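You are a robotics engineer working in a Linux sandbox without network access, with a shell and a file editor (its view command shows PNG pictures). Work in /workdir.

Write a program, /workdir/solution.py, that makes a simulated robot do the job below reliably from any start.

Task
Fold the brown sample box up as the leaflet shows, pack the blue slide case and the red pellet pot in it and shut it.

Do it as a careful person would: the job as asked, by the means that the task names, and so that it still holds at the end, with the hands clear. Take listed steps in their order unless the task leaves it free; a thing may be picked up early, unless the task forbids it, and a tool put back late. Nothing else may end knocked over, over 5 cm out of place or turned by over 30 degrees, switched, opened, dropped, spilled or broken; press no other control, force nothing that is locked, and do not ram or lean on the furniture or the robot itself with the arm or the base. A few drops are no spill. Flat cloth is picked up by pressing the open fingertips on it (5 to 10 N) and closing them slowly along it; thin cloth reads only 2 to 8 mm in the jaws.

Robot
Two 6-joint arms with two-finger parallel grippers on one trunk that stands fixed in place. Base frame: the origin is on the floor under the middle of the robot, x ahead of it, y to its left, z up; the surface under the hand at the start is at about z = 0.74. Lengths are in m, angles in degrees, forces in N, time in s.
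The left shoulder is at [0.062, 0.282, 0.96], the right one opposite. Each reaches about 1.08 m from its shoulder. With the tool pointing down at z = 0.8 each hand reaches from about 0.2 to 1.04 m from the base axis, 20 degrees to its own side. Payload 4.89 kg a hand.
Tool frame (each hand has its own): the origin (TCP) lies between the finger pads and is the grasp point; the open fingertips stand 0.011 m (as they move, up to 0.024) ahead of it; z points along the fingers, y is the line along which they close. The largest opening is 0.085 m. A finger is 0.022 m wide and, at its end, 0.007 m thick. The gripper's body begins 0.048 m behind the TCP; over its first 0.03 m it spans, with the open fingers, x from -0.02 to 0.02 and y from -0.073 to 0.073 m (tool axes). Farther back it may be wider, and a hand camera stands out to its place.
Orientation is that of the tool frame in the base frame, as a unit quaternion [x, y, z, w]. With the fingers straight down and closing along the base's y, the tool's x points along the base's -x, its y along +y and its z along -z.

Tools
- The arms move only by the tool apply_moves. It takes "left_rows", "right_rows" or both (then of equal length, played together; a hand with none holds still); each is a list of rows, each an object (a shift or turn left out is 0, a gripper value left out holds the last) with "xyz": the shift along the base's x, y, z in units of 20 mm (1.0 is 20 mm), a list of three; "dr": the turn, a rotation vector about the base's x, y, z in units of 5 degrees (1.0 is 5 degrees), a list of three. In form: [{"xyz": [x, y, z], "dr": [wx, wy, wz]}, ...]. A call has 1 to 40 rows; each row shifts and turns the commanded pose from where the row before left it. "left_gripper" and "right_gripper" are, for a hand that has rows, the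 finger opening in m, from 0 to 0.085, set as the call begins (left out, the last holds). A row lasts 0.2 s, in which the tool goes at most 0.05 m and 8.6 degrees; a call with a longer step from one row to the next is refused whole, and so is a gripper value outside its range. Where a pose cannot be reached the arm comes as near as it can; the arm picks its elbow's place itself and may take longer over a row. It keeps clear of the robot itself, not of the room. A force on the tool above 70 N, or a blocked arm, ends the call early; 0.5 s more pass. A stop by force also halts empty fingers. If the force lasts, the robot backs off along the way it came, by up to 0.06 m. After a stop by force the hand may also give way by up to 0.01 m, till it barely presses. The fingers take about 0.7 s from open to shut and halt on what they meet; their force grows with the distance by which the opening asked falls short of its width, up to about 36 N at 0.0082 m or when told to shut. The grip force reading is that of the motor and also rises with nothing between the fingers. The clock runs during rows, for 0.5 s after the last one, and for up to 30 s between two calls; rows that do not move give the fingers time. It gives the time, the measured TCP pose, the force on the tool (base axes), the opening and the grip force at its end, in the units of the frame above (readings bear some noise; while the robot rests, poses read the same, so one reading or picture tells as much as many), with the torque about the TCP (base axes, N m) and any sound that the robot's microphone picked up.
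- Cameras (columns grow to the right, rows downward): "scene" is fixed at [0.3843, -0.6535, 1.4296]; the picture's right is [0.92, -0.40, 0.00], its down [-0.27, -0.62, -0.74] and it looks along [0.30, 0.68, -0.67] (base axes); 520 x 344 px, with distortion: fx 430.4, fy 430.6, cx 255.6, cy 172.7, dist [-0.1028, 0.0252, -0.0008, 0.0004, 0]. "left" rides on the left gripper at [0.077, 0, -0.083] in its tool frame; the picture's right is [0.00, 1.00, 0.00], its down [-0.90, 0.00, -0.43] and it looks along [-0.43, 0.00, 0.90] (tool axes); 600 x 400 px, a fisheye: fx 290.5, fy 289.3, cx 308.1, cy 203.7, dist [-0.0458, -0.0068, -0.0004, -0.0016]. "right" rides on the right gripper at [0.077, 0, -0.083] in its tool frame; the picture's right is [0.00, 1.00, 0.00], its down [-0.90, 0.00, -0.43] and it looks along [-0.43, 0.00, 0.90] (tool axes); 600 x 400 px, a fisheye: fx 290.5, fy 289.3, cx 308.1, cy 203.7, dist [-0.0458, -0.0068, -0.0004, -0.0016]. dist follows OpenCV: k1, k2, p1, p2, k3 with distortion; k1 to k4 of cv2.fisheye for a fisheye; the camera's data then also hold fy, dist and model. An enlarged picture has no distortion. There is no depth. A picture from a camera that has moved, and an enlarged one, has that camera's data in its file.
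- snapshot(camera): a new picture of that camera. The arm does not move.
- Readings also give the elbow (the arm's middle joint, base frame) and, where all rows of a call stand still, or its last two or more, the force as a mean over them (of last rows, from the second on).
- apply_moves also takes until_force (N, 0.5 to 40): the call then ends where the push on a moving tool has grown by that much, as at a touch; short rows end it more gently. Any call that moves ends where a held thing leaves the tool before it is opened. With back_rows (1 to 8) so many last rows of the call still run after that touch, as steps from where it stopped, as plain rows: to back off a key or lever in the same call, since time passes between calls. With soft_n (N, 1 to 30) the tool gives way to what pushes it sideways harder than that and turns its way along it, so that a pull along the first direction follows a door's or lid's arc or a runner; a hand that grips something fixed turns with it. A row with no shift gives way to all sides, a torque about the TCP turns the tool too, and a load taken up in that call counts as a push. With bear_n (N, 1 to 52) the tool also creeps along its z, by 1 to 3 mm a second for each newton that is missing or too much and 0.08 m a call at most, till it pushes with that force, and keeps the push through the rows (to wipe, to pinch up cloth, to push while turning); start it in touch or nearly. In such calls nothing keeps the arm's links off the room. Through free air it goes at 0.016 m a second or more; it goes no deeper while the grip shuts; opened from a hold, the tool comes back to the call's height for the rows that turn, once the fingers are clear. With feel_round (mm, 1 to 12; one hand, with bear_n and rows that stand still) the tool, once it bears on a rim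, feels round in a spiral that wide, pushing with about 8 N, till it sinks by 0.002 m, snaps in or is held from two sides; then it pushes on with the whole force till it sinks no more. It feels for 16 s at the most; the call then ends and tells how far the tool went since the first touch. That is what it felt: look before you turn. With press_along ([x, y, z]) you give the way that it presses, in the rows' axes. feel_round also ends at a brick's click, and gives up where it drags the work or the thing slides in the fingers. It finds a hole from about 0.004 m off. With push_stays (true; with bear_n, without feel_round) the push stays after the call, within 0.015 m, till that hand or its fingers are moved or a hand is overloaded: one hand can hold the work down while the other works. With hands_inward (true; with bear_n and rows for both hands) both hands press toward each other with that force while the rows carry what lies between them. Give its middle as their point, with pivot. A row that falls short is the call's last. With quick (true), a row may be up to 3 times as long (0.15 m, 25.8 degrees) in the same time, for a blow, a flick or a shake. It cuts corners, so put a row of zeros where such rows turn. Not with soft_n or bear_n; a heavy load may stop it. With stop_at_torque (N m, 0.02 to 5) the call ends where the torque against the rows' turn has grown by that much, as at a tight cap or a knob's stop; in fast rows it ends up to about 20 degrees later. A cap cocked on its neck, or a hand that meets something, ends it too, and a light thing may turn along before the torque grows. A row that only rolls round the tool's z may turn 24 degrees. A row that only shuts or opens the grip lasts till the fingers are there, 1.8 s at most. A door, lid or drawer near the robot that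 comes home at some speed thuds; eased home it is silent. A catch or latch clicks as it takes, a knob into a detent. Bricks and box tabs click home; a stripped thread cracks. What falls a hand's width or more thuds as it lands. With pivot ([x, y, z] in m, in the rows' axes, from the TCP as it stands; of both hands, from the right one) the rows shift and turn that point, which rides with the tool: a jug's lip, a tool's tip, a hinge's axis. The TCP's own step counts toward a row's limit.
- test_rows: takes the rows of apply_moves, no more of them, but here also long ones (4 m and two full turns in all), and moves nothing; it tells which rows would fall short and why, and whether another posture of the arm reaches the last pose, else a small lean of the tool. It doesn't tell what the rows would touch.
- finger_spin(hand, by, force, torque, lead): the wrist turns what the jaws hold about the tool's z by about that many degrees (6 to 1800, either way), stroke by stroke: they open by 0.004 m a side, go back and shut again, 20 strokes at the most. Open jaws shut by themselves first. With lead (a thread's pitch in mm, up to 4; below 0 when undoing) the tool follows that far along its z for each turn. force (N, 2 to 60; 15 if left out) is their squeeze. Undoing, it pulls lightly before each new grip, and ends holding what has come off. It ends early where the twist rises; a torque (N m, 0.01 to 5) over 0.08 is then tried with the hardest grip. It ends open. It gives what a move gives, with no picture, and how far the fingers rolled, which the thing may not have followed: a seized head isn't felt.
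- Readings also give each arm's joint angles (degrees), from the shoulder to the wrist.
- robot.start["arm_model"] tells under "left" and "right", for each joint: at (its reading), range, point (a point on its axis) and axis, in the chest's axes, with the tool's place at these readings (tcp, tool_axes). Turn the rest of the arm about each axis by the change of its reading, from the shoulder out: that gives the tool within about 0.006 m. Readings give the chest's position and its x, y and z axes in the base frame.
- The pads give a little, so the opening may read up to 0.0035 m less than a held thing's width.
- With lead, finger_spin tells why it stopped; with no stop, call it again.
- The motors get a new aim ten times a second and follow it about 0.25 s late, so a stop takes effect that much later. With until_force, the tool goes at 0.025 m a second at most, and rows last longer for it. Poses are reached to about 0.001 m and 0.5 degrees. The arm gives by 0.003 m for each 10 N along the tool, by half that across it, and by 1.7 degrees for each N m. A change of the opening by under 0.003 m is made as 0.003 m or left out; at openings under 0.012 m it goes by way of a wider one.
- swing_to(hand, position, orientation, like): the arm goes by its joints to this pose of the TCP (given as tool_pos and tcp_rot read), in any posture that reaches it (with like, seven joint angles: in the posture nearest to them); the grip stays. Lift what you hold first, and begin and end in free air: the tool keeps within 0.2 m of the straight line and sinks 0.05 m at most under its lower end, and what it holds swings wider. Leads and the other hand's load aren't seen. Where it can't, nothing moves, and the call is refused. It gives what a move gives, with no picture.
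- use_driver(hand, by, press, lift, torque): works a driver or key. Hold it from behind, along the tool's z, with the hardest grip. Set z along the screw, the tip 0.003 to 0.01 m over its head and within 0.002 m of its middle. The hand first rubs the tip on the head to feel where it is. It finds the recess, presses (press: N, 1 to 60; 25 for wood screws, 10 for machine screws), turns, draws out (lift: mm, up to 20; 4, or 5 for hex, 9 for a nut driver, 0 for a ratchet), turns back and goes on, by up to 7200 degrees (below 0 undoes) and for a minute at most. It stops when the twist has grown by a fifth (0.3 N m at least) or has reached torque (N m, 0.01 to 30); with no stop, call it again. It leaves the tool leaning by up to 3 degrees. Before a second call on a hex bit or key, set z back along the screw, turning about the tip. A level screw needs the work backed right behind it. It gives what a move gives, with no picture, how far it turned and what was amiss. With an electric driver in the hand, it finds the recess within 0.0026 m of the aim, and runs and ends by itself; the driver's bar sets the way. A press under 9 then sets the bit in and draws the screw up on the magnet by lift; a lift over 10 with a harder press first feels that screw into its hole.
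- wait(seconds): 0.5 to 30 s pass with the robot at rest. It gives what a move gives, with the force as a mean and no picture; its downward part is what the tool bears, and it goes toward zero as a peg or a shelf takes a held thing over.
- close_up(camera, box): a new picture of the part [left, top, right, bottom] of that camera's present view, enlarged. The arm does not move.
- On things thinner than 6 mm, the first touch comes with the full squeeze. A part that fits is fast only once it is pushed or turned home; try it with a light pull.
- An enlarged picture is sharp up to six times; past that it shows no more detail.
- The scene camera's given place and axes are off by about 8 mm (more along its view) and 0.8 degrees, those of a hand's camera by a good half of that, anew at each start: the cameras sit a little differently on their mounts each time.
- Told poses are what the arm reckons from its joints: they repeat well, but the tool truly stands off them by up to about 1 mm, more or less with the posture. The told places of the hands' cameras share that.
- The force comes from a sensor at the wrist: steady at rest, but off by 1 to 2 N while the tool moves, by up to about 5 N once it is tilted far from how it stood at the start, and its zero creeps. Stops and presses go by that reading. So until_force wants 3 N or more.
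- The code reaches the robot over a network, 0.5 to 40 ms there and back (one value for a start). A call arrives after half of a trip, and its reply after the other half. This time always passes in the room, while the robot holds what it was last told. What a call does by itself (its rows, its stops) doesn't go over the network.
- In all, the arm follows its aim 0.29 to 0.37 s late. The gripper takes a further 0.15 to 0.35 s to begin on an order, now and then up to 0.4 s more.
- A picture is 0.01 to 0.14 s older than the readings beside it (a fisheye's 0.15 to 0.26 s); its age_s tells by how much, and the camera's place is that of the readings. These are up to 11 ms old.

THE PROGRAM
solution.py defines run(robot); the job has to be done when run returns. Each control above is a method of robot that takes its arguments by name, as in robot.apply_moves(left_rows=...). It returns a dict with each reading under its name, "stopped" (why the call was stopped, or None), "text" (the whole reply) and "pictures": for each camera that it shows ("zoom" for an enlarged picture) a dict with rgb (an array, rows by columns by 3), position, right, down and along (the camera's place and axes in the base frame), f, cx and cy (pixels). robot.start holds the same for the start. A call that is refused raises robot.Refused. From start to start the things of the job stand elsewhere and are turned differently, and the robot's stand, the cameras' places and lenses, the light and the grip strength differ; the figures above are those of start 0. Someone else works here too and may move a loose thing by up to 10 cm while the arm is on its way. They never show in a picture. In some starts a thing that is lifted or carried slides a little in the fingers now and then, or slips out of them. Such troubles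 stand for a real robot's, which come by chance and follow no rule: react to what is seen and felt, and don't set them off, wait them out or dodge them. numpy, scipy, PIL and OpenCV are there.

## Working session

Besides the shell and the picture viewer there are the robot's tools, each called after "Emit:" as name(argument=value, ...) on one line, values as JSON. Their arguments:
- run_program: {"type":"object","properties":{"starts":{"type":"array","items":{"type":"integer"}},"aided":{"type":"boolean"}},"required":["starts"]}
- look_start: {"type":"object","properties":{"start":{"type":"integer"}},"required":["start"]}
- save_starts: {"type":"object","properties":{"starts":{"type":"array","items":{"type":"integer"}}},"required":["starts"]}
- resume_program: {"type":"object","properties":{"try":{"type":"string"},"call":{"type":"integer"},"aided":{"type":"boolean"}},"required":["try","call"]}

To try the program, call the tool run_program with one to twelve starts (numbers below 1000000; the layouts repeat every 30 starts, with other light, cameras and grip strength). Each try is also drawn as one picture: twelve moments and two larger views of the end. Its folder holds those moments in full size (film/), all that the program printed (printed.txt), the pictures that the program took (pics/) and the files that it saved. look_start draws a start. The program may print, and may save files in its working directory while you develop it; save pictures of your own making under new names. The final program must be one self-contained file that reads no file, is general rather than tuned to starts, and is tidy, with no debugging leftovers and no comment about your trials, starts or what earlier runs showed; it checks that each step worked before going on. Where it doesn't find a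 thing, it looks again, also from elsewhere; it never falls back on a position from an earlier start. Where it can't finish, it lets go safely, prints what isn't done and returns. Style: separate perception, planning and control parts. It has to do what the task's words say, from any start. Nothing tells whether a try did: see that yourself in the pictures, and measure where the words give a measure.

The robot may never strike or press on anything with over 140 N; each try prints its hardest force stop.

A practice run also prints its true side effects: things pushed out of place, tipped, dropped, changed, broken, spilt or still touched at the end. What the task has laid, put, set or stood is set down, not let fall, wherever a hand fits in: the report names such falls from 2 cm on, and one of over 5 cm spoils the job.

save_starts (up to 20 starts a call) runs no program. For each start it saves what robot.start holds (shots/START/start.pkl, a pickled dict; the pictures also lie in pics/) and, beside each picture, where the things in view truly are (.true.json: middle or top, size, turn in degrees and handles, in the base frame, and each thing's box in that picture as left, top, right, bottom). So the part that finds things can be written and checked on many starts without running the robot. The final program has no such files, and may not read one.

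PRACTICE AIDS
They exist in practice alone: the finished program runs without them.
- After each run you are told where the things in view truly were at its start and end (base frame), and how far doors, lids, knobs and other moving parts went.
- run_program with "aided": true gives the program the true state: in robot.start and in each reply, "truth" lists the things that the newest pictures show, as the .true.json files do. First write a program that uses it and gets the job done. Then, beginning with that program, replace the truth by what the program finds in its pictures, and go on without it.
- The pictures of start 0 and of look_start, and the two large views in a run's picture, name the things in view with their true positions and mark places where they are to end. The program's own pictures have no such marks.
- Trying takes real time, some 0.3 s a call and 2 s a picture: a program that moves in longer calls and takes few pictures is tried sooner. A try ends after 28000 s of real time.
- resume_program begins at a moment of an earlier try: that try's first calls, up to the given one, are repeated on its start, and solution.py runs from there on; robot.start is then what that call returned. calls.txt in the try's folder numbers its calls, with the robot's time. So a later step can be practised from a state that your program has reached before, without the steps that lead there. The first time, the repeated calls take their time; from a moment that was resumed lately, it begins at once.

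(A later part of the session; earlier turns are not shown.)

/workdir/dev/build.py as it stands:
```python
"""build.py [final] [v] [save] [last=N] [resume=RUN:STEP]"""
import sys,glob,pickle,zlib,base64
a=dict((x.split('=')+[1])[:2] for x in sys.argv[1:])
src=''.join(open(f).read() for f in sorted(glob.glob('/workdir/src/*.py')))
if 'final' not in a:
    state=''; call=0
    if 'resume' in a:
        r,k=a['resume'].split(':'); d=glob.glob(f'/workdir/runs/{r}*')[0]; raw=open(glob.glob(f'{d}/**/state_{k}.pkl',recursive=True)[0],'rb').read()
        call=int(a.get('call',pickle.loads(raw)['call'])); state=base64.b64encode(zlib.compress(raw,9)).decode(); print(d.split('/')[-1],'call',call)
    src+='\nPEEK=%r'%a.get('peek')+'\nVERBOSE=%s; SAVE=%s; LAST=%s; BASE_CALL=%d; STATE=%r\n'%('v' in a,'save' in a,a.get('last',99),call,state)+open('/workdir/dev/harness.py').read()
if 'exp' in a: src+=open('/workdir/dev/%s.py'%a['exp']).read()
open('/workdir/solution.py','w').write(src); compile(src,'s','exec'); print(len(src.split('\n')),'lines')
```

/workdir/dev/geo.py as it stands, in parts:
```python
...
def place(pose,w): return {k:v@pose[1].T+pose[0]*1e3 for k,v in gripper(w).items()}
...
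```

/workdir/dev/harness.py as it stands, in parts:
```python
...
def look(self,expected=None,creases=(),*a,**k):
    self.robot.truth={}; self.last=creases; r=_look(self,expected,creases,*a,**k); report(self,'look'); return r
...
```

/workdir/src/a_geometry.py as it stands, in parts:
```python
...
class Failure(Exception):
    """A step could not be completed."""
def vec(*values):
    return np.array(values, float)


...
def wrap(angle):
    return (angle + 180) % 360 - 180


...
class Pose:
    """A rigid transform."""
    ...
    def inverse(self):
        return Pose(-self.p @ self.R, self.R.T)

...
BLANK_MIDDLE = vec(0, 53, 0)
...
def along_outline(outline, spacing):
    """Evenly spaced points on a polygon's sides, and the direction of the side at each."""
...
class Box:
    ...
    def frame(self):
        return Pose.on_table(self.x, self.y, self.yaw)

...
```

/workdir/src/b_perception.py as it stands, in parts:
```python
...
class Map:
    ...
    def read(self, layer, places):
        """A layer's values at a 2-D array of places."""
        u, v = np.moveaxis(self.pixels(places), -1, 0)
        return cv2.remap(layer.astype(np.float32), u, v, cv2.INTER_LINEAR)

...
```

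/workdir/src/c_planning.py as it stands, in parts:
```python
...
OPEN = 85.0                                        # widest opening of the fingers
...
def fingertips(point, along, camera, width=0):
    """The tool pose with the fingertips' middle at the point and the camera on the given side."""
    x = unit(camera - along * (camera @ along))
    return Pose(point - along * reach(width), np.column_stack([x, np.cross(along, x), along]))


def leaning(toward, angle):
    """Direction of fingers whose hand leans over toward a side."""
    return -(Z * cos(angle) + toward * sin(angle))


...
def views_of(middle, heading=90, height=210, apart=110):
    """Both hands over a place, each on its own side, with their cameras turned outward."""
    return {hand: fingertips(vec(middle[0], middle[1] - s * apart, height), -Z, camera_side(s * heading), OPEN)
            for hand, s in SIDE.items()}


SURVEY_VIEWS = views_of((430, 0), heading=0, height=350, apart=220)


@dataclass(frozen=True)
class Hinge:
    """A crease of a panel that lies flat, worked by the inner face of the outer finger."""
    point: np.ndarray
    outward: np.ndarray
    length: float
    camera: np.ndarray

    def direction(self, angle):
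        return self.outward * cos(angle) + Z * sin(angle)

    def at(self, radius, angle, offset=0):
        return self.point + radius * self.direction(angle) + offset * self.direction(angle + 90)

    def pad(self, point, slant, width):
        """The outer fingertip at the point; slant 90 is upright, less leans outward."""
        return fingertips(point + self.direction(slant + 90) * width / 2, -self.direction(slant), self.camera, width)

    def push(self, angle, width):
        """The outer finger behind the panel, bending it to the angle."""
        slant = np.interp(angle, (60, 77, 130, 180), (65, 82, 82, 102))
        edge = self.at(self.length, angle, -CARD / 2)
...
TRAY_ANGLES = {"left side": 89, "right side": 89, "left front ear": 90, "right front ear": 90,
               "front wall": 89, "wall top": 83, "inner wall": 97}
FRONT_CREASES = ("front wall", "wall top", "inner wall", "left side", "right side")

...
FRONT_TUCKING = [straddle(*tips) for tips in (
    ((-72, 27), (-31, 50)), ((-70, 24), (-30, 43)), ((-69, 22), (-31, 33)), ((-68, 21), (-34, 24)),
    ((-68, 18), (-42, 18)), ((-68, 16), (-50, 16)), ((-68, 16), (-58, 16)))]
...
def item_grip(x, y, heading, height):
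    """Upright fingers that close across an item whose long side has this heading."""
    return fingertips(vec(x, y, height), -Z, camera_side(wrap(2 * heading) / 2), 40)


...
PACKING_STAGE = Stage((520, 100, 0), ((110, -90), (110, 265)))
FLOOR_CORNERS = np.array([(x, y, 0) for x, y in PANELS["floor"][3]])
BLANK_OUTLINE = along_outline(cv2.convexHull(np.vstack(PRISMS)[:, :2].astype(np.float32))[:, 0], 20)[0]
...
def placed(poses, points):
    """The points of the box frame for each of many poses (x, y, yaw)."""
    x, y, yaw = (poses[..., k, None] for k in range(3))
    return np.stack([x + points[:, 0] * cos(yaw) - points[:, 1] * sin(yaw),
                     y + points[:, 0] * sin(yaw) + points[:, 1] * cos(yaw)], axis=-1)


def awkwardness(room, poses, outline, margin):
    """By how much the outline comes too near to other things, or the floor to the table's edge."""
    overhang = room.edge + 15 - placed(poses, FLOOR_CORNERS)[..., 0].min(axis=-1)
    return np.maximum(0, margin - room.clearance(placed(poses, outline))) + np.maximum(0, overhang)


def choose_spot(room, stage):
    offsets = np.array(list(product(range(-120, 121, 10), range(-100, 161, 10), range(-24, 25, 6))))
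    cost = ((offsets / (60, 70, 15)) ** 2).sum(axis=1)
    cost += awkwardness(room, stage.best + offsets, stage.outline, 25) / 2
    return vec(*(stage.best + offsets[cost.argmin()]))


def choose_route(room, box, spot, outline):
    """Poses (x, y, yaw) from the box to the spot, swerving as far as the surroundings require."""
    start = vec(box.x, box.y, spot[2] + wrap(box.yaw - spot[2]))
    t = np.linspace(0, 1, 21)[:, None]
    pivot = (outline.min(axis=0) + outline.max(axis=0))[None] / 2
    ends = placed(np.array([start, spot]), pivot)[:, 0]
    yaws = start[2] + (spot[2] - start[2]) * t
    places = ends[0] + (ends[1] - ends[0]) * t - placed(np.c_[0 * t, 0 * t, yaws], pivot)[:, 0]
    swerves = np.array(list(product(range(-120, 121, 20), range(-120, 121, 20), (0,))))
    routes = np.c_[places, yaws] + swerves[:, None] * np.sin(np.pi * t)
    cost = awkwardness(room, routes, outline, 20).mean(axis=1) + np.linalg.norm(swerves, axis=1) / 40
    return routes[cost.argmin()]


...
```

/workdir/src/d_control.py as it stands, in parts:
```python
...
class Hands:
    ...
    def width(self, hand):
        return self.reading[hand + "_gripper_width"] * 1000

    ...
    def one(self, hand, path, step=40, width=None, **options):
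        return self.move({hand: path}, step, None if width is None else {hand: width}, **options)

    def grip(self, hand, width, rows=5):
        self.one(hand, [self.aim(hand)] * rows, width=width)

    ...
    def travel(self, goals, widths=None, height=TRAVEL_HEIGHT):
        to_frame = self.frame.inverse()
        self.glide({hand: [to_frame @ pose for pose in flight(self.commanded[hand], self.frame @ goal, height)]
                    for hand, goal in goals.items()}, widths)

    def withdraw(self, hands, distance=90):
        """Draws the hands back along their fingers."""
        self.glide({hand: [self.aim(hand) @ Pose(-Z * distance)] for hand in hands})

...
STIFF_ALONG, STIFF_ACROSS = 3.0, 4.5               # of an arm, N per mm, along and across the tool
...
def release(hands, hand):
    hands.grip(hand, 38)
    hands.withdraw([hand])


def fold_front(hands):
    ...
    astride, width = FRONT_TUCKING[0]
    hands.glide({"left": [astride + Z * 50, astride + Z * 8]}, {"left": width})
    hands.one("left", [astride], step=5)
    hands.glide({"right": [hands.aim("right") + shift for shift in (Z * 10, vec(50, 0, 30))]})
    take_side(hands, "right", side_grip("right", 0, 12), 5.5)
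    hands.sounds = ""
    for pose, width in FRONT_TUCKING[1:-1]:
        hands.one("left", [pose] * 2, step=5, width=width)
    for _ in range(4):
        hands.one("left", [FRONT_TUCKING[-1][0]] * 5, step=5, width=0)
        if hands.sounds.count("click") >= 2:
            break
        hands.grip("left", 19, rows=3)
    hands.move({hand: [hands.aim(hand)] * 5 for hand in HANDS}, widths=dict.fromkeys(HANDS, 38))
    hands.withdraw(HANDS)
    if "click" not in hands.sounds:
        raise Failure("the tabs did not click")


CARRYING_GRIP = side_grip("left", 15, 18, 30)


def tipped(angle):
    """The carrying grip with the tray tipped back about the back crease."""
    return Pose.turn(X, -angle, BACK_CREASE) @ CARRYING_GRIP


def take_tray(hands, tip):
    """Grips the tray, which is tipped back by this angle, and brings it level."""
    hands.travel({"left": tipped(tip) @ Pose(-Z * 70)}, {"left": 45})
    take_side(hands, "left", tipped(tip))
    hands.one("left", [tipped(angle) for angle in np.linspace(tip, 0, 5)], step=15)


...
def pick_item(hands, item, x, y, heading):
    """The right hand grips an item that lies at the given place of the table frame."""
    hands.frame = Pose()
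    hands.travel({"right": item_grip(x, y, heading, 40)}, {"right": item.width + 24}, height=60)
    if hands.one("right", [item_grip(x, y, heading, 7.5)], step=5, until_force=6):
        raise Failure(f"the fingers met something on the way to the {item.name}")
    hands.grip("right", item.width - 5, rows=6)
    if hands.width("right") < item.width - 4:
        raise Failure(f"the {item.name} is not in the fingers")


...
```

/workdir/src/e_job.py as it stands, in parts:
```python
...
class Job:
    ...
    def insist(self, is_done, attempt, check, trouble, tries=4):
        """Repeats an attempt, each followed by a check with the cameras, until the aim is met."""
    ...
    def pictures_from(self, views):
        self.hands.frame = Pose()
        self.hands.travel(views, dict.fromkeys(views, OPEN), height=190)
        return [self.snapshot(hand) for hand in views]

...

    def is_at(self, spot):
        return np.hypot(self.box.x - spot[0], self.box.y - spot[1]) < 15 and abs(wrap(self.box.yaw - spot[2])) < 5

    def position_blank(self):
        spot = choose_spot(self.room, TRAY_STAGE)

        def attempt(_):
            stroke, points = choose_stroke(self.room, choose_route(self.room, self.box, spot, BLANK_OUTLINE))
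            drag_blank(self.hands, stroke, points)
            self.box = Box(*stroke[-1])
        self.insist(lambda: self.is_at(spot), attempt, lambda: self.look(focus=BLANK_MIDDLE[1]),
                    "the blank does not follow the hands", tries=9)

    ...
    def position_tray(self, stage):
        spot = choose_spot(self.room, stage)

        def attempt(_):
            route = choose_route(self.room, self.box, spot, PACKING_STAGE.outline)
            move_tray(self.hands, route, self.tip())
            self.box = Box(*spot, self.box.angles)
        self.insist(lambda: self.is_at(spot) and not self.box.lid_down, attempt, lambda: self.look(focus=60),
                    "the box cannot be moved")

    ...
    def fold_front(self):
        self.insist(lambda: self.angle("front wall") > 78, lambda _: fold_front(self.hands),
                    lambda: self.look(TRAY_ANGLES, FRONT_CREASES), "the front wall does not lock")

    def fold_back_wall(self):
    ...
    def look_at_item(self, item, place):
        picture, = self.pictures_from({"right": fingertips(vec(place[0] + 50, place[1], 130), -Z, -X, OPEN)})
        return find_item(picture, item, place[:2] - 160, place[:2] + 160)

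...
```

```bash
cd /workdir; cat > dev/ed.py <<'E'
import glob
def sub(a,b):
    hits=[f for f in glob.glob('/workdir/src/*.py')+['/workdir/dev/harness.py'] if a in open(f).read()]
    assert len(hits)==1,(hits,a); s=open(hits[0]).read(); assert s.count(a)==1,(s.count(a),a); open(hits[0],'w').write(s.replace(a,b))
def between(a,z,b):
    hits=[f for f in glob.glob('/workdir/src/*.py')+['/workdir/dev/harness.py'] if a in open(f).read()]
    assert len(hits)==1,(hits,a); s=open(hits[0]).read(); i=s.index(a); j=s.index(z,i+len(a)); open(hits[0],'w').write(s[:i]+b+s[j:])
E
python3 - <<'E'
import sys; sys.path.insert(0,'/workdir/dev')
from ed import *
between('''    for _ in range(4):
        hands.one("left", [FRONT_TUCKING[-1][0]]''','CARRYING_GRIP =','''    for _ in range(4):
        hands.one("left", [FRONT_TUCKING[-1][0]] * 5, step=5, width=0)
        if hands.width("left") < 10.5:
            break
        hands.grip("left", 19, rows=3)
    else:
        raise Failure("the inner wall does not come upright")
    hands.grip("left", 14)
    release(hands, "right")
    press_wall_top(hands, 35, 32)
    release(hands, "left")


def press_wall_top(hands, x, force):
    """Pushes the tabs down into their slots."""
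    def over(gap):
        return fingertips(vec(x, -62, 50 + gap), leaning(X, 25), X)
    hands.travel({"right": over(6)}, {"right": 0}, height=80)
    hands.one("right", [over(-force / STIFF_ALONG)] * 2, step=3)
    hands.withdraw(["right"], 70)


''')
sub('''    hands.travel({"left": tipped(tip) @ Pose(-Z * 70)}, {"left": 45})''','''    hands.travel({"left": tipped(tip) @ Pose(-Z * 70), "right": hands.frame.inverse() @ PARKED["right"]}, {"left": 45})''')
sub('''SURVEY_VIEWS = views_of((430, 0), heading=0, height=350, apart=220)
''','''SURVEY_VIEWS = views_of((430, 0), heading=0, height=350, apart=220)
PARKED = views_of((450, 50), heading=0, height=280, apart=350)
''')
sub('''    hands.travel({"right": item_grip(x, y, heading, 40)}, {''','''    hands.travel({"right": item_grip(x, y, heading, 40), "left": PARKED["left"]}, {''')
sub('''self.pictures_from({"right": fingertips(vec(place[0] + 50, place[1], 130), -Z, -X, OPEN)})
''','''self.pictures_from({"right": fingertips(vec(place[0] + 50, place[1], 130), -Z, -X, OPEN)})
''')
sub('''        self.hands.travel(views, dict.fromkeys(views, OPEN), height=190)''','''        self.hands.travel({**PARKED, **views}, dict.fromkeys(views, OPEN), height=190)''')
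between('''@dataclass(frozen=True)
class Stage''','FLOOR_CORNERS =','''@dataclass(frozen=True)
class Stage:
    """What a stage of the work asks of the box's place."""
    best: tuple                                    # x, y, yaw at which both arms work best
    half_outline: tuple                            # of the area that the box and the hands need
    wrists: tuple                                  # the left and right wrists' most awkward places

    @property
    def outline(self):
        mirrored = [(-x, y) for x, y in reversed(self.half_outline)]
        return along_outline([*self.half_outline, *mirrored], 20)[0]


TRAY_STAGE = Stage((495, 150, -72), ((110, -160), (170, -40), (170, 40), (122, 215), (72, 266)),
                   ((-60, -170), (170, 110)))
LID_STAGE = Stage((485, 150, -72), ((100, -70), (100, 90), (165, 150), (165, 210), (70, 315)),
                  ((-91, -130), (237, 180)))
PACKING_STAGE = Stage((520, 100, 0), ((110, -90), (110, 265)), ((0, 440), (35, 0)))
ARM_FEET = vec((60, 420), (60, -420))
WRIST_RANGE = (290, 815)                           # from an arm's foot, seen from above
''')
between('def choose_spot','def choose_route','''def drawback(room, stage, poses):
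    """How ill the poses suit a stage."""
    radii = np.linalg.norm(placed(poses, vec(*stage.wrists)) - ARM_FEET, axis=-1)
    strain = np.abs(radii - np.clip(radii, *WRIST_RANGE)).sum(axis=-1)
    offsets = poses - stage.best
    return (np.hypot(offsets[..., 0] / 60, offsets[..., 1] / 70) ** 2 + (wrap(offsets[..., 2]) / 15) ** 2
            + (strain + awkwardness(room, poses, stage.outline, 25)) / 3)


def choose_spot(room, stage):
    spots = vec(*stage.best) + list(product(range(-120, 121, 10), range(-100, 161, 10), range(-24, 25, 6)))
    return spots[drawback(room, stage, spots).argmin()]


def is_good_enough(room, stage, box, spot):
    pose = vec(box.x, box.y, box.yaw)
    near = np.hypot(*(pose - spot)[:2]) < 8 and abs(wrap(box.yaw - spot[2])) < 3
    return near or drawback(room, stage, pose) < drawback(room, stage, spot) + 0.5


''')
between('    def is_at(self','    def position_blank','')
sub('self.insist(lambda: self.is_at(spot), attempt, lambda: self.look(focus=BLANK_MIDDLE[1]),\n                    "the','self.insist(lambda: is_good_enough(self.room, TRAY_STAGE, self.box, spot), attempt,\n                    lambda: self.look(focus=BLANK_MIDDLE[1]), "the')
sub('''self.insist(lambda: self.is_at(spot) and not self.box.lid_down, attempt, lambda: self.look(focus=60),
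                    "the''','''self.insist(lambda: is_good_enough(self.room, stage, self.box, spot) and not self.box.lid_down, attempt,
                    lambda: self.look(focus=60), "the''')
sub('''"the front wall does not lock")
''','''"the front wall does not stay up")
        self.insist(lambda: self.hands.sounds.count("click") >= 2,
                    lambda number: press_wall_top(self.hands, 50 * (-1) ** number, 45 + 5 * number),
                    self.look, "the front wall's tabs do not click home")
''')
sub('''FRONT_CREASES = ("front wall", "wall top", "inner wall", "left side", "right side")''','''FRONT_CREASES = ("front wall", "wall top", "inner wall", "left side", "right side")''')
sub('"wall top": 83, "inner wall": 97}','"wall top": 86, "inner wall": 93}')
E
python3 dev/build.py v save resume=035:7
```

```text
035_start1 call 200
1424 lines
```

```bash
cd /workdir; ls; wc -l src/*.py dev/harness.py; ls runs | tail -5
```

```text
dev
pics
runs
shots
solution.py
src
start0
tmp
  177 src/a_geometry.py
  325 src/b_perception.py
  272 src/c_planning.py
  338 src/d_control.py
  209 src/e_job.py
   99 dev/harness.py
 1420 total
033_start8
034_start1
035_start1
036_start1
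037_start1
```

```bash
cd /workdir; cat src/a_geometry.py src/b_perception.py
```

```text
"""Fold the sample box as its leaflet shows, pack the slide case and the pellet pot, and shut it.

Lengths are in mm, angles in degrees, forces in N. The table frame is the robot's base frame
lowered onto the table top. The box frame has its origin under the middle of the box's floor,
x to the box's right and y toward the lid.

Parts: geometry, perception, planning, control, and the job that ties them together.
"""
import re
from dataclasses import dataclass, field, replace
from itertools import product

import cv2
import numpy as np
from scipy.optimize import least_squares
from scipy.spatial.transform import Rotation

# ======================================================================================
# Geometry
# ======================================================================================

X, Y, Z = np.eye(3)
TABLE = np.array([0.0, 0.0, 0.74])                 # table top in the base frame, m
HANDS = ("left", "right")
OTHER = {"left": "right", "right": "left"}
SIDE = {"left": -1, "right": 1}                    # sign of x in the box frame


class Failure(Exception):
    """A step could not be completed."""


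def vec(*values):
    return np.array(values, float)


def unit(v):
    return v / np.linalg.norm(v, axis=-1, keepdims=True)


def sin(angle):
    return np.sin(np.radians(angle))


def cos(angle):
    return np.cos(np.radians(angle))


def wrap(angle):
    return (angle + 180) % 360 - 180


def rotation(rotvec):
    return cv2.Rodrigues(np.radians(np.asarray(rotvec, float)))[0]


def rotvec_of(matrix):
    return np.degrees(Rotation.from_matrix(matrix).as_rotvec())


class Pose:
    """A rigid transform."""

    def __init__(self, p=(0, 0, 0), R=np.eye(3)):
        self.p, self.R = np.asarray(p, float), R

    @staticmethod
    def turn(axis, angle, about):
        R = rotation(axis * angle)
        return Pose(about - R @ about, R)

    @staticmethod
    def on_table(x, y, yaw):
        return Pose((x, y, 0), rotation(Z * yaw))

    def __matmul__(self, other):
        return Pose(self.p + self.R @ other.p, self.R @ other.R)

    def __add__(self, shift):
        return Pose(self.p + shift, self.R)

    def inverse(self):
        return Pose(-self.p @ self.R, self.R.T)

    def apply(self, points):
        return points @ self.R.T + self.p


def rectangle(x0, x1, y0, y1):
    return [(x0, y0), (x1, y0), (x1, y1), (x0, y1)]


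def cutting_pattern():
    """The blank's convex panels, parents first: parent, point on the crease, its axis, outline."""
    panels = {
        "floor": (None, (0, 0), X, rectangle(-91.5, 91.5, -66.5, 66.5)),
        "front wall": ("floor", (0, -66.5), -X, rectangle(-93, 93, -107.5, -66.5)),
        "wall top": ("front wall", (0, -107.5), -X, rectangle(-89.5, 89.5, -114.4, -107.5)),
        "inner wall": ("wall top", (0, -114.4), -X,
                       [(-89.5, -114.4), (89.5, -114.4), (86, -153.5), (-86, -153.5)]),
        "back wall": ("floor", (0, 66.5), X, rectangle(-91.5, 91.5, 66.5, 107.8)),
        "lid": ("back wall", (0, 107.8), X, rectangle(-88, 88, 107.8, 230.6)),
        "flap": ("lid", (0, 230.6), X, [(-82, 230.6), (82, 230.6), (70, 263.5), (-70, 263.5)]),
    }
    for side, s in SIDE.items():
        for name, parent, (x, y), axis, outline in (
            ("tab", "inner wall", (0, -153.5), -X, rectangle(34, 67, -156.5, -153.5)),
            ("side", "floor", (91.5, 0), -s * Y, rectangle(91.5, 133, -63.5, 63.5)),
            ("front ear", side + " side", (0, -63.2), -X,
             [(94.5, -63.2), (131, -63.2), (131, -96), (121, -116), (94.5, -116)]),
            ("back ear", side + " side", (0, 63.2), X,
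             [(94.5, 63.2), (131, 63.2), (131, 92), (121, 111.5), (94.5, 111.5)]),
            ("wing", "lid", (87, 0), -s * Y,
             [(87, 114), (95, 115.5), (100, 119), (111, 133.5), (120, 151), (120, 211), (87, 224)]),
        ):
            panels[f"{side} {name}"] = (parent, (s * x, y), axis, [(s * a, b) for a, b in outline])
    return panels


CARD = 3.0                                         # thickness of the board
PANELS = cutting_pattern()
BLANK_MIDDLE = vec(0, 53, 0)
BACK_CREASE = vec(0, 66.5, CARD / 2)
WALL = 41.3                                        # from a wall's lower crease to its upper one


def along_outline(outline, spacing):
    """Evenly spaced points on a polygon's sides, and the direction of the side at each."""
    corners = np.array([(x, y, 0.0) for x, y in outline])
    points, directions = [], []
    for a, b in zip(corners, np.roll(corners, -1, axis=0)):
        count = max(1, int(np.linalg.norm(b - a) / spacing))
        points += [a + (b - a) * (i + 0.5) / count for i in range(count)]
        directions += [unit(b - a)] * count
    return np.array(points), np.array(directions)


@dataclass(frozen=True)
class Box:
    """Where the box lies and how far its creases are bent."""
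    x: float
    y: float
    yaw: float
    angles: dict = field(default_factory=dict)
    lid_down: bool = False                         # lying on its back wall and lid, the tray raised

    @property
    def frame(self):
        return Pose.on_table(self.x, self.y, self.yaw)

    def bent(self, angles):
        return replace(self, angles={**self.angles, **angles})

    def panel_frames(self):
        frames = {None: self.frame}
        if self.lid_down:
            frames[None] = self.frame @ Pose.turn(X, -self.angles["back wall"], BACK_CREASE)
        for name, (parent, crease, axis, _) in PANELS.items():
            frames[name] = frames[parent]
            if name in self.angles:
                frames[name] = frames[name] @ Pose.turn(axis, self.angles[name], vec(*crease, CARD / 2))
        return [frames[name] for name in PANELS]


@dataclass(frozen=True)
class Item:
    name: str
    colour: str
    length: float
    width: float
    height: float
    berth: float                                   # x of its place in the box


ITEMS = (Item("blue slide case", "blue", 84, 32, 18, 35), Item("red pellet pot", "red", 49, 49, 18, -30))


# ======================================================================================
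# Perception
# ======================================================================================

CARD_TINT = vec(0.28, -0.18)                       # log(R/G), log(B/G) of the board less the table's
MAP_HEIGHT = CARD / 2                              # pictures are laid onto this level
WORK_AREA = ((150, -620), (1050, 780))             # corners of the table area that is surveyed


def rim_samples():
    """Points round every panel: panel number, place and direction, once for each way of facing."""
    parts = [along_outline(outline, 5) for _, _, _, outline in PANELS.values()]
    index = np.concatenate([np.full(len(points), i) for i, (points, _) in enumerate(parts)])
    points, directions = (np.vstack(column) for column in zip(*parts))
    return np.tile(index, 2), np.vstack([points, points]), np.vstack([directions, -directions])


RIM_PANEL, RIM_POINT, RIM_DIRECTION = rim_samples()
PRISMS = [np.array([(x, y, z) for x, y in outline for z in (0, CARD)]) for _, _, _, outline in PANELS.values()]


def place_points(frames, panel, points):
    R, p = np.array([f.R for f in frames]), np.array([f.p for f in frames])
    return np.einsum("nij,nj->ni", R[panel], points) + p[panel]


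def cast(eye, points, height=MAP_HEIGHT):
    """Where the rays from the eye through the points meet a level."""
    rays = points - eye
    return (eye + rays * (height - eye[2]) / np.minimum(rays[..., 2:], -1.0))[..., :2]


class Camera:
    """What is learnt about a hand camera: the error of its mount and its colour of the table."""

    def __init__(self):
        self.mount = np.zeros(6)
        self.table_tint = None


class Picture:
    """A hand camera's picture."""

    def __init__(self, camera, data):
        self.camera, self.data = camera, data
        self.rgb = cv2.GaussianBlur(data["rgb"].astype(np.float32), (0, 0), 0.7)
        axes = np.array([data["right"], data["down"], data["along"]], float).T
        self.told = Pose((np.array(data["position"]) - TABLE) * 1000, Rotation.from_matrix(axes).as_matrix())

    def pose(self, mount=None):
        mount = self.camera.mount if mount is None else mount
        return self.told @ Pose(mount[:3], rotation(mount[3:]))

    def colours_at(self, points):
        """Colours at a grid of places in the table frame; black outside the picture."""
        x, y, z = np.moveaxis(self.pose().inverse().apply(points), -1, 0)
        radius = np.hypot(x, y) + 1e-9
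        angle = np.arctan2(radius, z)
        scale = angle * np.polyval([*self.data["dist"][::-1], 1], angle ** 2) / radius
        u = np.where(angle < 1.0, self.data["cx"] + self.data["f"] * x * scale, -9)
        v = self.data["cy"] + self.data["fy"] * y * scale
        return cv2.remap(self.rgb, u.astype(np.float32), v.astype(np.float32), cv2.INTER_LINEAR)


def tint_of(rgb):
    return np.log((rgb[..., ::2] + 2) / (rgb[..., 1:2] + 2))


def level_grid(low, high, cell):
    x, y = np.meshgrid(*(np.arange(a, b, cell) for a, b in zip(low, high)))
    return np.dstack([x, y, np.full(x.shape, MAP_HEIGHT)])


def learn_table_tint(picture):
    """The table has the commonest greenish tint ahead of the robot."""
    rgb = picture.colours_at(level_grid((430, -450), (780, 550), 3))
    tints = tint_of(rgb[rgb[..., 1] > 50])
    tints = tints[tints[:, 0] < 0.04]
    if len(tints) < 500:
        raise Failure("the table is not in view")
    counts, a, b = np.histogram2d(*tints.T, bins=100, range=[(-0.5, 0.5)] * 2)
    row, column = np.unravel_index(cv2.GaussianBlur(counts, (0, 0), 1.5).argmax(), counts.shape)
    near = np.linalg.norm(tints - vec(a[row], b[column]), axis=1) < 0.05
    picture.camera.table_tint = np.median(tints[near], axis=0)


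class Map:
    """A picture laid onto the table and sorted by colour. Columns run along x, rows along y."""

    def __init__(self, picture, low, high, cell=1.0):
        self.picture, self.low, self.cell = picture, vec(*low), cell
        self.eye = picture.pose().p
        rgb = picture.colours_at(level_grid(low, high, cell))
        tint = tint_of(rgb) - picture.camera.table_tint
        lit = rgb.max(axis=2)
        off_line = np.abs(tint @ unit(vec(-CARD_TINT[1], CARD_TINT[0])))
        self.brown = (tint @ CARD_TINT / (CARD_TINT @ CARD_TINT)).astype(np.float32)
        self.seen = lit > 0
        self.table = (np.abs(self.brown) < 0.3) & (off_line < 0.065) & (lit > 45)
        self.card = (self.brown > 0.65) & (off_line < 0.04 + 0.1 * self.brown) & (lit > 30)
        self.red = (tint[..., 0] > 0.33) & (tint[..., 1] > -0.1 * tint[..., 0]) & (lit > 60)
        self.blue = (tint[..., 1] > 0.2) & (tint[..., 1] - tint[..., 0] > 0.2) & (lit > 60)
        self.evidence = self.card.astype(np.float32) - self.table

    @staticmethod
    def around(picture, middle, half, cell=1.0):
        return Map(picture, np.round(middle[:2]) - half, np.round(middle[:2]) + half, cell)

    def pixels(self, places):
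        return ((places - self.low) / self.cell).astype(np.float32)

    def read(self, layer, places):
        """A layer's values at a 2-D array of places."""
        u, v = np.moveaxis(self.pixels(places), -1, 0)
        return cv2.remap(layer.astype(np.float32), u, v, cv2.INTER_LINEAR)

    def silhouette(self, box):
        mask = np.zeros(self.seen.shape, np.uint8)
        for frame, prism in zip(box.panel_frames(), PRISMS):
            corners = np.round(self.pixels(cast(self.eye, frame.apply(prism))) * 8).astype(np.int32)
            cv2.fillConvexPoly(mask, cv2.convexHull(corners), 1, shift=3)
        return mask

    def rim(self, box):
        """The model's points that lie on its silhouette: panel, point, place here, outward normal."""
        frames = box.panel_frames()
        under, over, ahead = (cast(self.eye, place_points(frames, RIM_PANEL, RIM_POINT + offset))
                              for offset in (0, CARD * Z, RIM_DIRECTION))
        normal = unit((ahead - under)[:, ::-1] * (1, -1) + 1e-9)
        upper = (((over - under) * normal).sum(axis=1) > 0)[:, None]
        place = np.where(upper, over, under)
        beyond = place[:, None] + normal[:, None] * vec(1.8, 4, 7)[:, None]
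        keep = self.read(self.silhouette(box), beyond).max(axis=1) < 0.3
        keep &= np.linalg.norm(ahead - under, axis=1) > 0.4
        return RIM_PANEL[keep], (RIM_POINT + upper * CARD * Z)[keep], place[keep], normal[keep]

    def match_edges(self, box, span):
        """For the silhouette's points, the nearest change from board to table within the span."""
        panel, point, place, normal = self.rim(box)
        offsets = np.arange(-span - 4, span + 4.1, 0.5)
        line = place[:, None] + normal[:, None] * offsets[:, None]
        brown, card, table = (self.read(layer, line) for layer in (self.brown, self.card, self.table))
        k = np.arange(8, len(offsets) - 9)
        edge = (brown[:, k] >= 0.5) & (brown[:, k + 1] < 0.5) & (card[:, k - 5] > 0.5)
        edge &= (table[:, k + 6] > 0.5) & (table[:, k + 9] > 0.5)
        found = np.flatnonzero(edge.any(axis=1))
        best = k[np.where(edge, np.abs(offsets[k]), np.inf).argmin(axis=1)][found]
        inner, outer = brown[found, best], brown[found, best + 1]
        shift = offsets[best] + 0.5 * (inner - 0.5) / (inner - outer)
        seen = np.c_[place[found] + normal[found] * shift[:, None], np.full(len(found), MAP_HEIGHT)]
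        return Edges(self.picture, panel[found], point[found], normal[found], self.picture.pose().inverse().apply(seen))

    def contradictions(self, box):
        """How many of the silhouette's points have table inside them or board outside."""
        _, _, place, normal = self.rim(box)
        inside, outside = (place[:, None] + normal[:, None] * d for d in (-4, 5))
        wrong = self.read(self.table & (self.silhouette(box) > 0), inside) > 0.9
        return int((wrong | (self.read(self.card, outside) > 0.9)).sum())


@dataclass
class Edges:
    """Points of the model, each paired with a ray (camera frame) along which an edge was seen."""
    picture: Picture
    panel: np.ndarray
    point: np.ndarray
    normal: np.ndarray
    ray: np.ndarray

    def misses(self, frames, mount=None):
        camera = self.picture.pose(mount)
        model = cast(camera.p, place_points(frames, self.panel, self.point))
        return ((model - cast(camera.p, camera.apply(self.ray))) * self.normal).sum(axis=1)


def search_box(maps, box, yaws):
    """Slides the box's silhouette, at each yaw, over maps that share one grid."""
    best_score, best = -np.inf, box
    band = np.ones((int(24 / maps[0].cell) | 1,) * 2, np.uint8)
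    pad = int(330 / maps[0].cell)
    for yaw in yaws:
        middle = box.frame.apply(BLANK_MIDDLE)
        x, y, _ = middle - rotation(Z * yaw) @ BLANK_MIDDLE
        trial, score = replace(box, x=x, y=y, yaw=yaw), 0
        for view in maps:
            shape = view.silhouette(trial)
            template = 2.0 * shape - cv2.dilate(shape, band)
            left, top, width, height = cv2.boundingRect(cv2.dilate(shape, band))
            template = template[top:top + height, left:left + width].astype(np.float32)
            fit = cv2.matchTemplate(np.pad(view.evidence, pad + len(shape)), template, cv2.TM_CCORR)
            row, column = top + len(shape), left + len(shape)
            score = score + fit[row:row + 2 * pad, column:column + 2 * pad]
        row, column = np.unravel_index(score.argmax(), score.shape)
        if score.max() > best_score:
            best_score = score.max()
            best = replace(trial, x=x + (column - pad) * maps[0].cell, y=y + (row - pad) * maps[0].cell)
    return best


def scan_crease(maps, box, name):
    """The crease's angle that covers the most board and the least table; ties go to the expected."""
    expected = box.angles.get(name, 0)

    def agreement(angle):
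        covered = sum((view.evidence * view.silhouette(box.bent({name: angle}))).sum() * view.cell ** 2 for view in maps)
        return covered - 2 * abs(angle - expected)
    return box.bent({name: max(expected + np.arange(-(expected // 6) * 6, 120 - expected, 6), key=agreement)})


def refine_box(maps, box, creases, spans=(12, 6, 3, 3)):
    """Fits the pose and the named creases to the edges seen."""
    def posed(values):
        return replace(box, x=values[0], y=values[1], yaw=values[2]).bent(dict(zip(creases, values[3:])))

    def misses(values):
        frames = posed(values).panel_frames()
        return np.concatenate([e.misses(frames) for e in edges] + [(values - start) / 10])

    values = start = vec(box.x, box.y, box.yaw, *(box.angles.get(name, 0) for name in creases))
    for span in spans:
        edges = [view.match_edges(posed(values), span) for view in maps]
        values = least_squares(misses, values, loss="cauchy", f_scale=span / 3, xtol=1e-5, ftol=1e-4).x
    return posed(values)


def is_borne_out(maps, box):
    """Enough of the silhouette is seen, facing both ways, and little of it is contradicted."""
    normals = np.vstack([view.match_edges(box, 2).normal for view in maps])
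    weakest = np.linalg.eigvalsh(normals.T @ normals)[0]
    return weakest > 10 and sum(view.contradictions(box) for view in maps) < 0.1 * len(normals)


def locate_box(pictures, expected, creases=()):
    """The box near its expected place, with the named creases measured, or None."""
    middle = expected.frame.apply(BLANK_MIDDLE)
    for searching in (False, True):
        box = expected
        if searching:
            coarse = [Map.around(picture, middle, 440, 4) for picture in pictures]
            box = search_box(coarse, box, box.yaw + np.arange(-36, 37, 4))
            middle = box.frame.apply(BLANK_MIDDLE)
        maps = [Map.around(picture, middle, 330) for picture in pictures]
        box = refine_box(maps, box, (), (12, 6))
        for name in creases:
            box = scan_crease(maps, box, name)
        box = refine_box(maps, box, creases, (8, 4, 3))
        if is_borne_out(maps, box):
            return box
    return None


def find_blank(pictures):
    """The flat blank, anywhere on the table, or None."""
    coarse = [Map(picture, *WORK_AREA, 5) for picture in pictures]
    rough = search_box(coarse, Box(540, 130, -90), np.arange(-270, 90, 6))
    maps = [Map.around(picture, rough.frame.apply(BLANK_MIDDLE), 330) for picture in pictures]
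    box = refine_box(maps, rough, (), (20, 12, 8))
    edges = sum(len(view.match_edges(box, 10).panel) for view in maps)
    return box if edges > 80 else None


def calibrate(pictures, box):
    """Fits the cameras' mounts and the blank's pose to views from differently turned hands."""
    cameras = list({id(p.camera): p.camera for p in pictures}.values())

    def misses(values):
        frames = Box(*values[:3]).panel_frames()
        mounts = values[3:].reshape(-1, 6)
        seen = [e.misses(frames, mounts[cameras.index(e.picture.camera)]) for e in edges]
        return np.concatenate(seen + [(mounts / vec(8, 8, 8, 1, 1, 1)).ravel()])

    values = np.concatenate([vec(box.x, box.y, box.yaw)] + [camera.mount for camera in cameras])
    for span in (20, 12, 6, 3, 3):
        maps = [Map.around(picture, box.frame.apply(BLANK_MIDDLE), 300) for picture in pictures]
        edges = [view.match_edges(box, span) for view in maps]
        values = least_squares(misses, values, loss="cauchy", f_scale=span / 3, x_scale="jac", ftol=1e-5).x
        box = Box(*values[:3])
        for camera, mount in zip(cameras, values[3:].reshape(-1, 6)):
            camera.mount = mount
    return box if all(is_borne_out([view], box) for view in maps) else None


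def find_item(picture, item, low, high):
    """Middle (x, y) and heading of the long side of the patch that has the item's colour and size."""
    view = Map(picture, low, high)
    shrink = (view.eye[2] - CARD - item.height / 2) / (view.eye[2] - MAP_HEIGHT)
    coloured = cv2.morphologyEx(getattr(view, item.colour).astype(np.uint8), cv2.MORPH_OPEN, np.ones((3, 3)))
    count, patches = cv2.connectedComponents(cv2.dilate(coloured, np.ones((15, 15))))
    best_misfit, best = 20, None
    for patch in range(1, count):
        pixels = np.argwhere((patches == patch) & (coloured > 0))[:, ::-1]
        outline = view.eye[:2] + (pixels + view.low - view.eye[:2]) * shrink
        middle, (a, b), angle = cv2.minAreaRect(outline.astype(np.float32))
        heading = angle if a > b else angle + 90
        smear = (middle - view.eye[:2]) * item.height / view.eye[2]
        spread = np.abs(smear @ rotation(Z * heading)[:2, :2])
        misfit = np.abs(vec(max(a, b), min(a, b)) - spread - (item.length, item.width)).sum()
        if misfit < best_misfit:
            best_misfit, best = misfit, vec(*middle, heading)
    return best


class Room:
    """The table's front edge, and how far each place is from whatever else stands on the table."""
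    CELL = 5.0

    def __init__(self, pictures, box):
        maps = [Map(picture, *WORK_AREA, self.CELL) for picture in pictures]
        table = np.any([view.table for view in maps], axis=0).astype(np.uint8)
        table = cv2.morphologyEx(table, cv2.MORPH_OPEN, np.ones((2, 2)))
        x, y, _ = np.moveaxis(level_grid(*WORK_AREA, self.CELL), -1, 0)
        rows = table[(y[:, 0] > -200) & (y[:, 0] < 450)]
        self.edge = float(x[0, (rows.mean(axis=0) > 0.3).argmax()])
        free = table | cv2.dilate(maps[0].silhouette(box), np.ones((5, 5))) | (x < self.edge + 15)
        free = cv2.morphologyEx(free.astype(np.uint8), cv2.MORPH_CLOSE, np.ones((3, 3)))
        self.distance = (cv2.distanceTransform(free, cv2.DIST_L2, 5)
                         - cv2.distanceTransform(1 - free, cv2.DIST_L2, 5)) * self.CELL

    def clearance(self, points):
        """The least distance of the points (last but one axis) from an obstacle; below 0 inside one."""
        cell = np.round((points[..., :2] - WORK_AREA[0]) / self.CELL).astype(int)
        column, row = np.moveaxis(np.clip(cell, 0, np.array(self.distance.shape[::-1]) - 1), -1, 0)
        return self.distance[row, column].min(axis=-1)
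```

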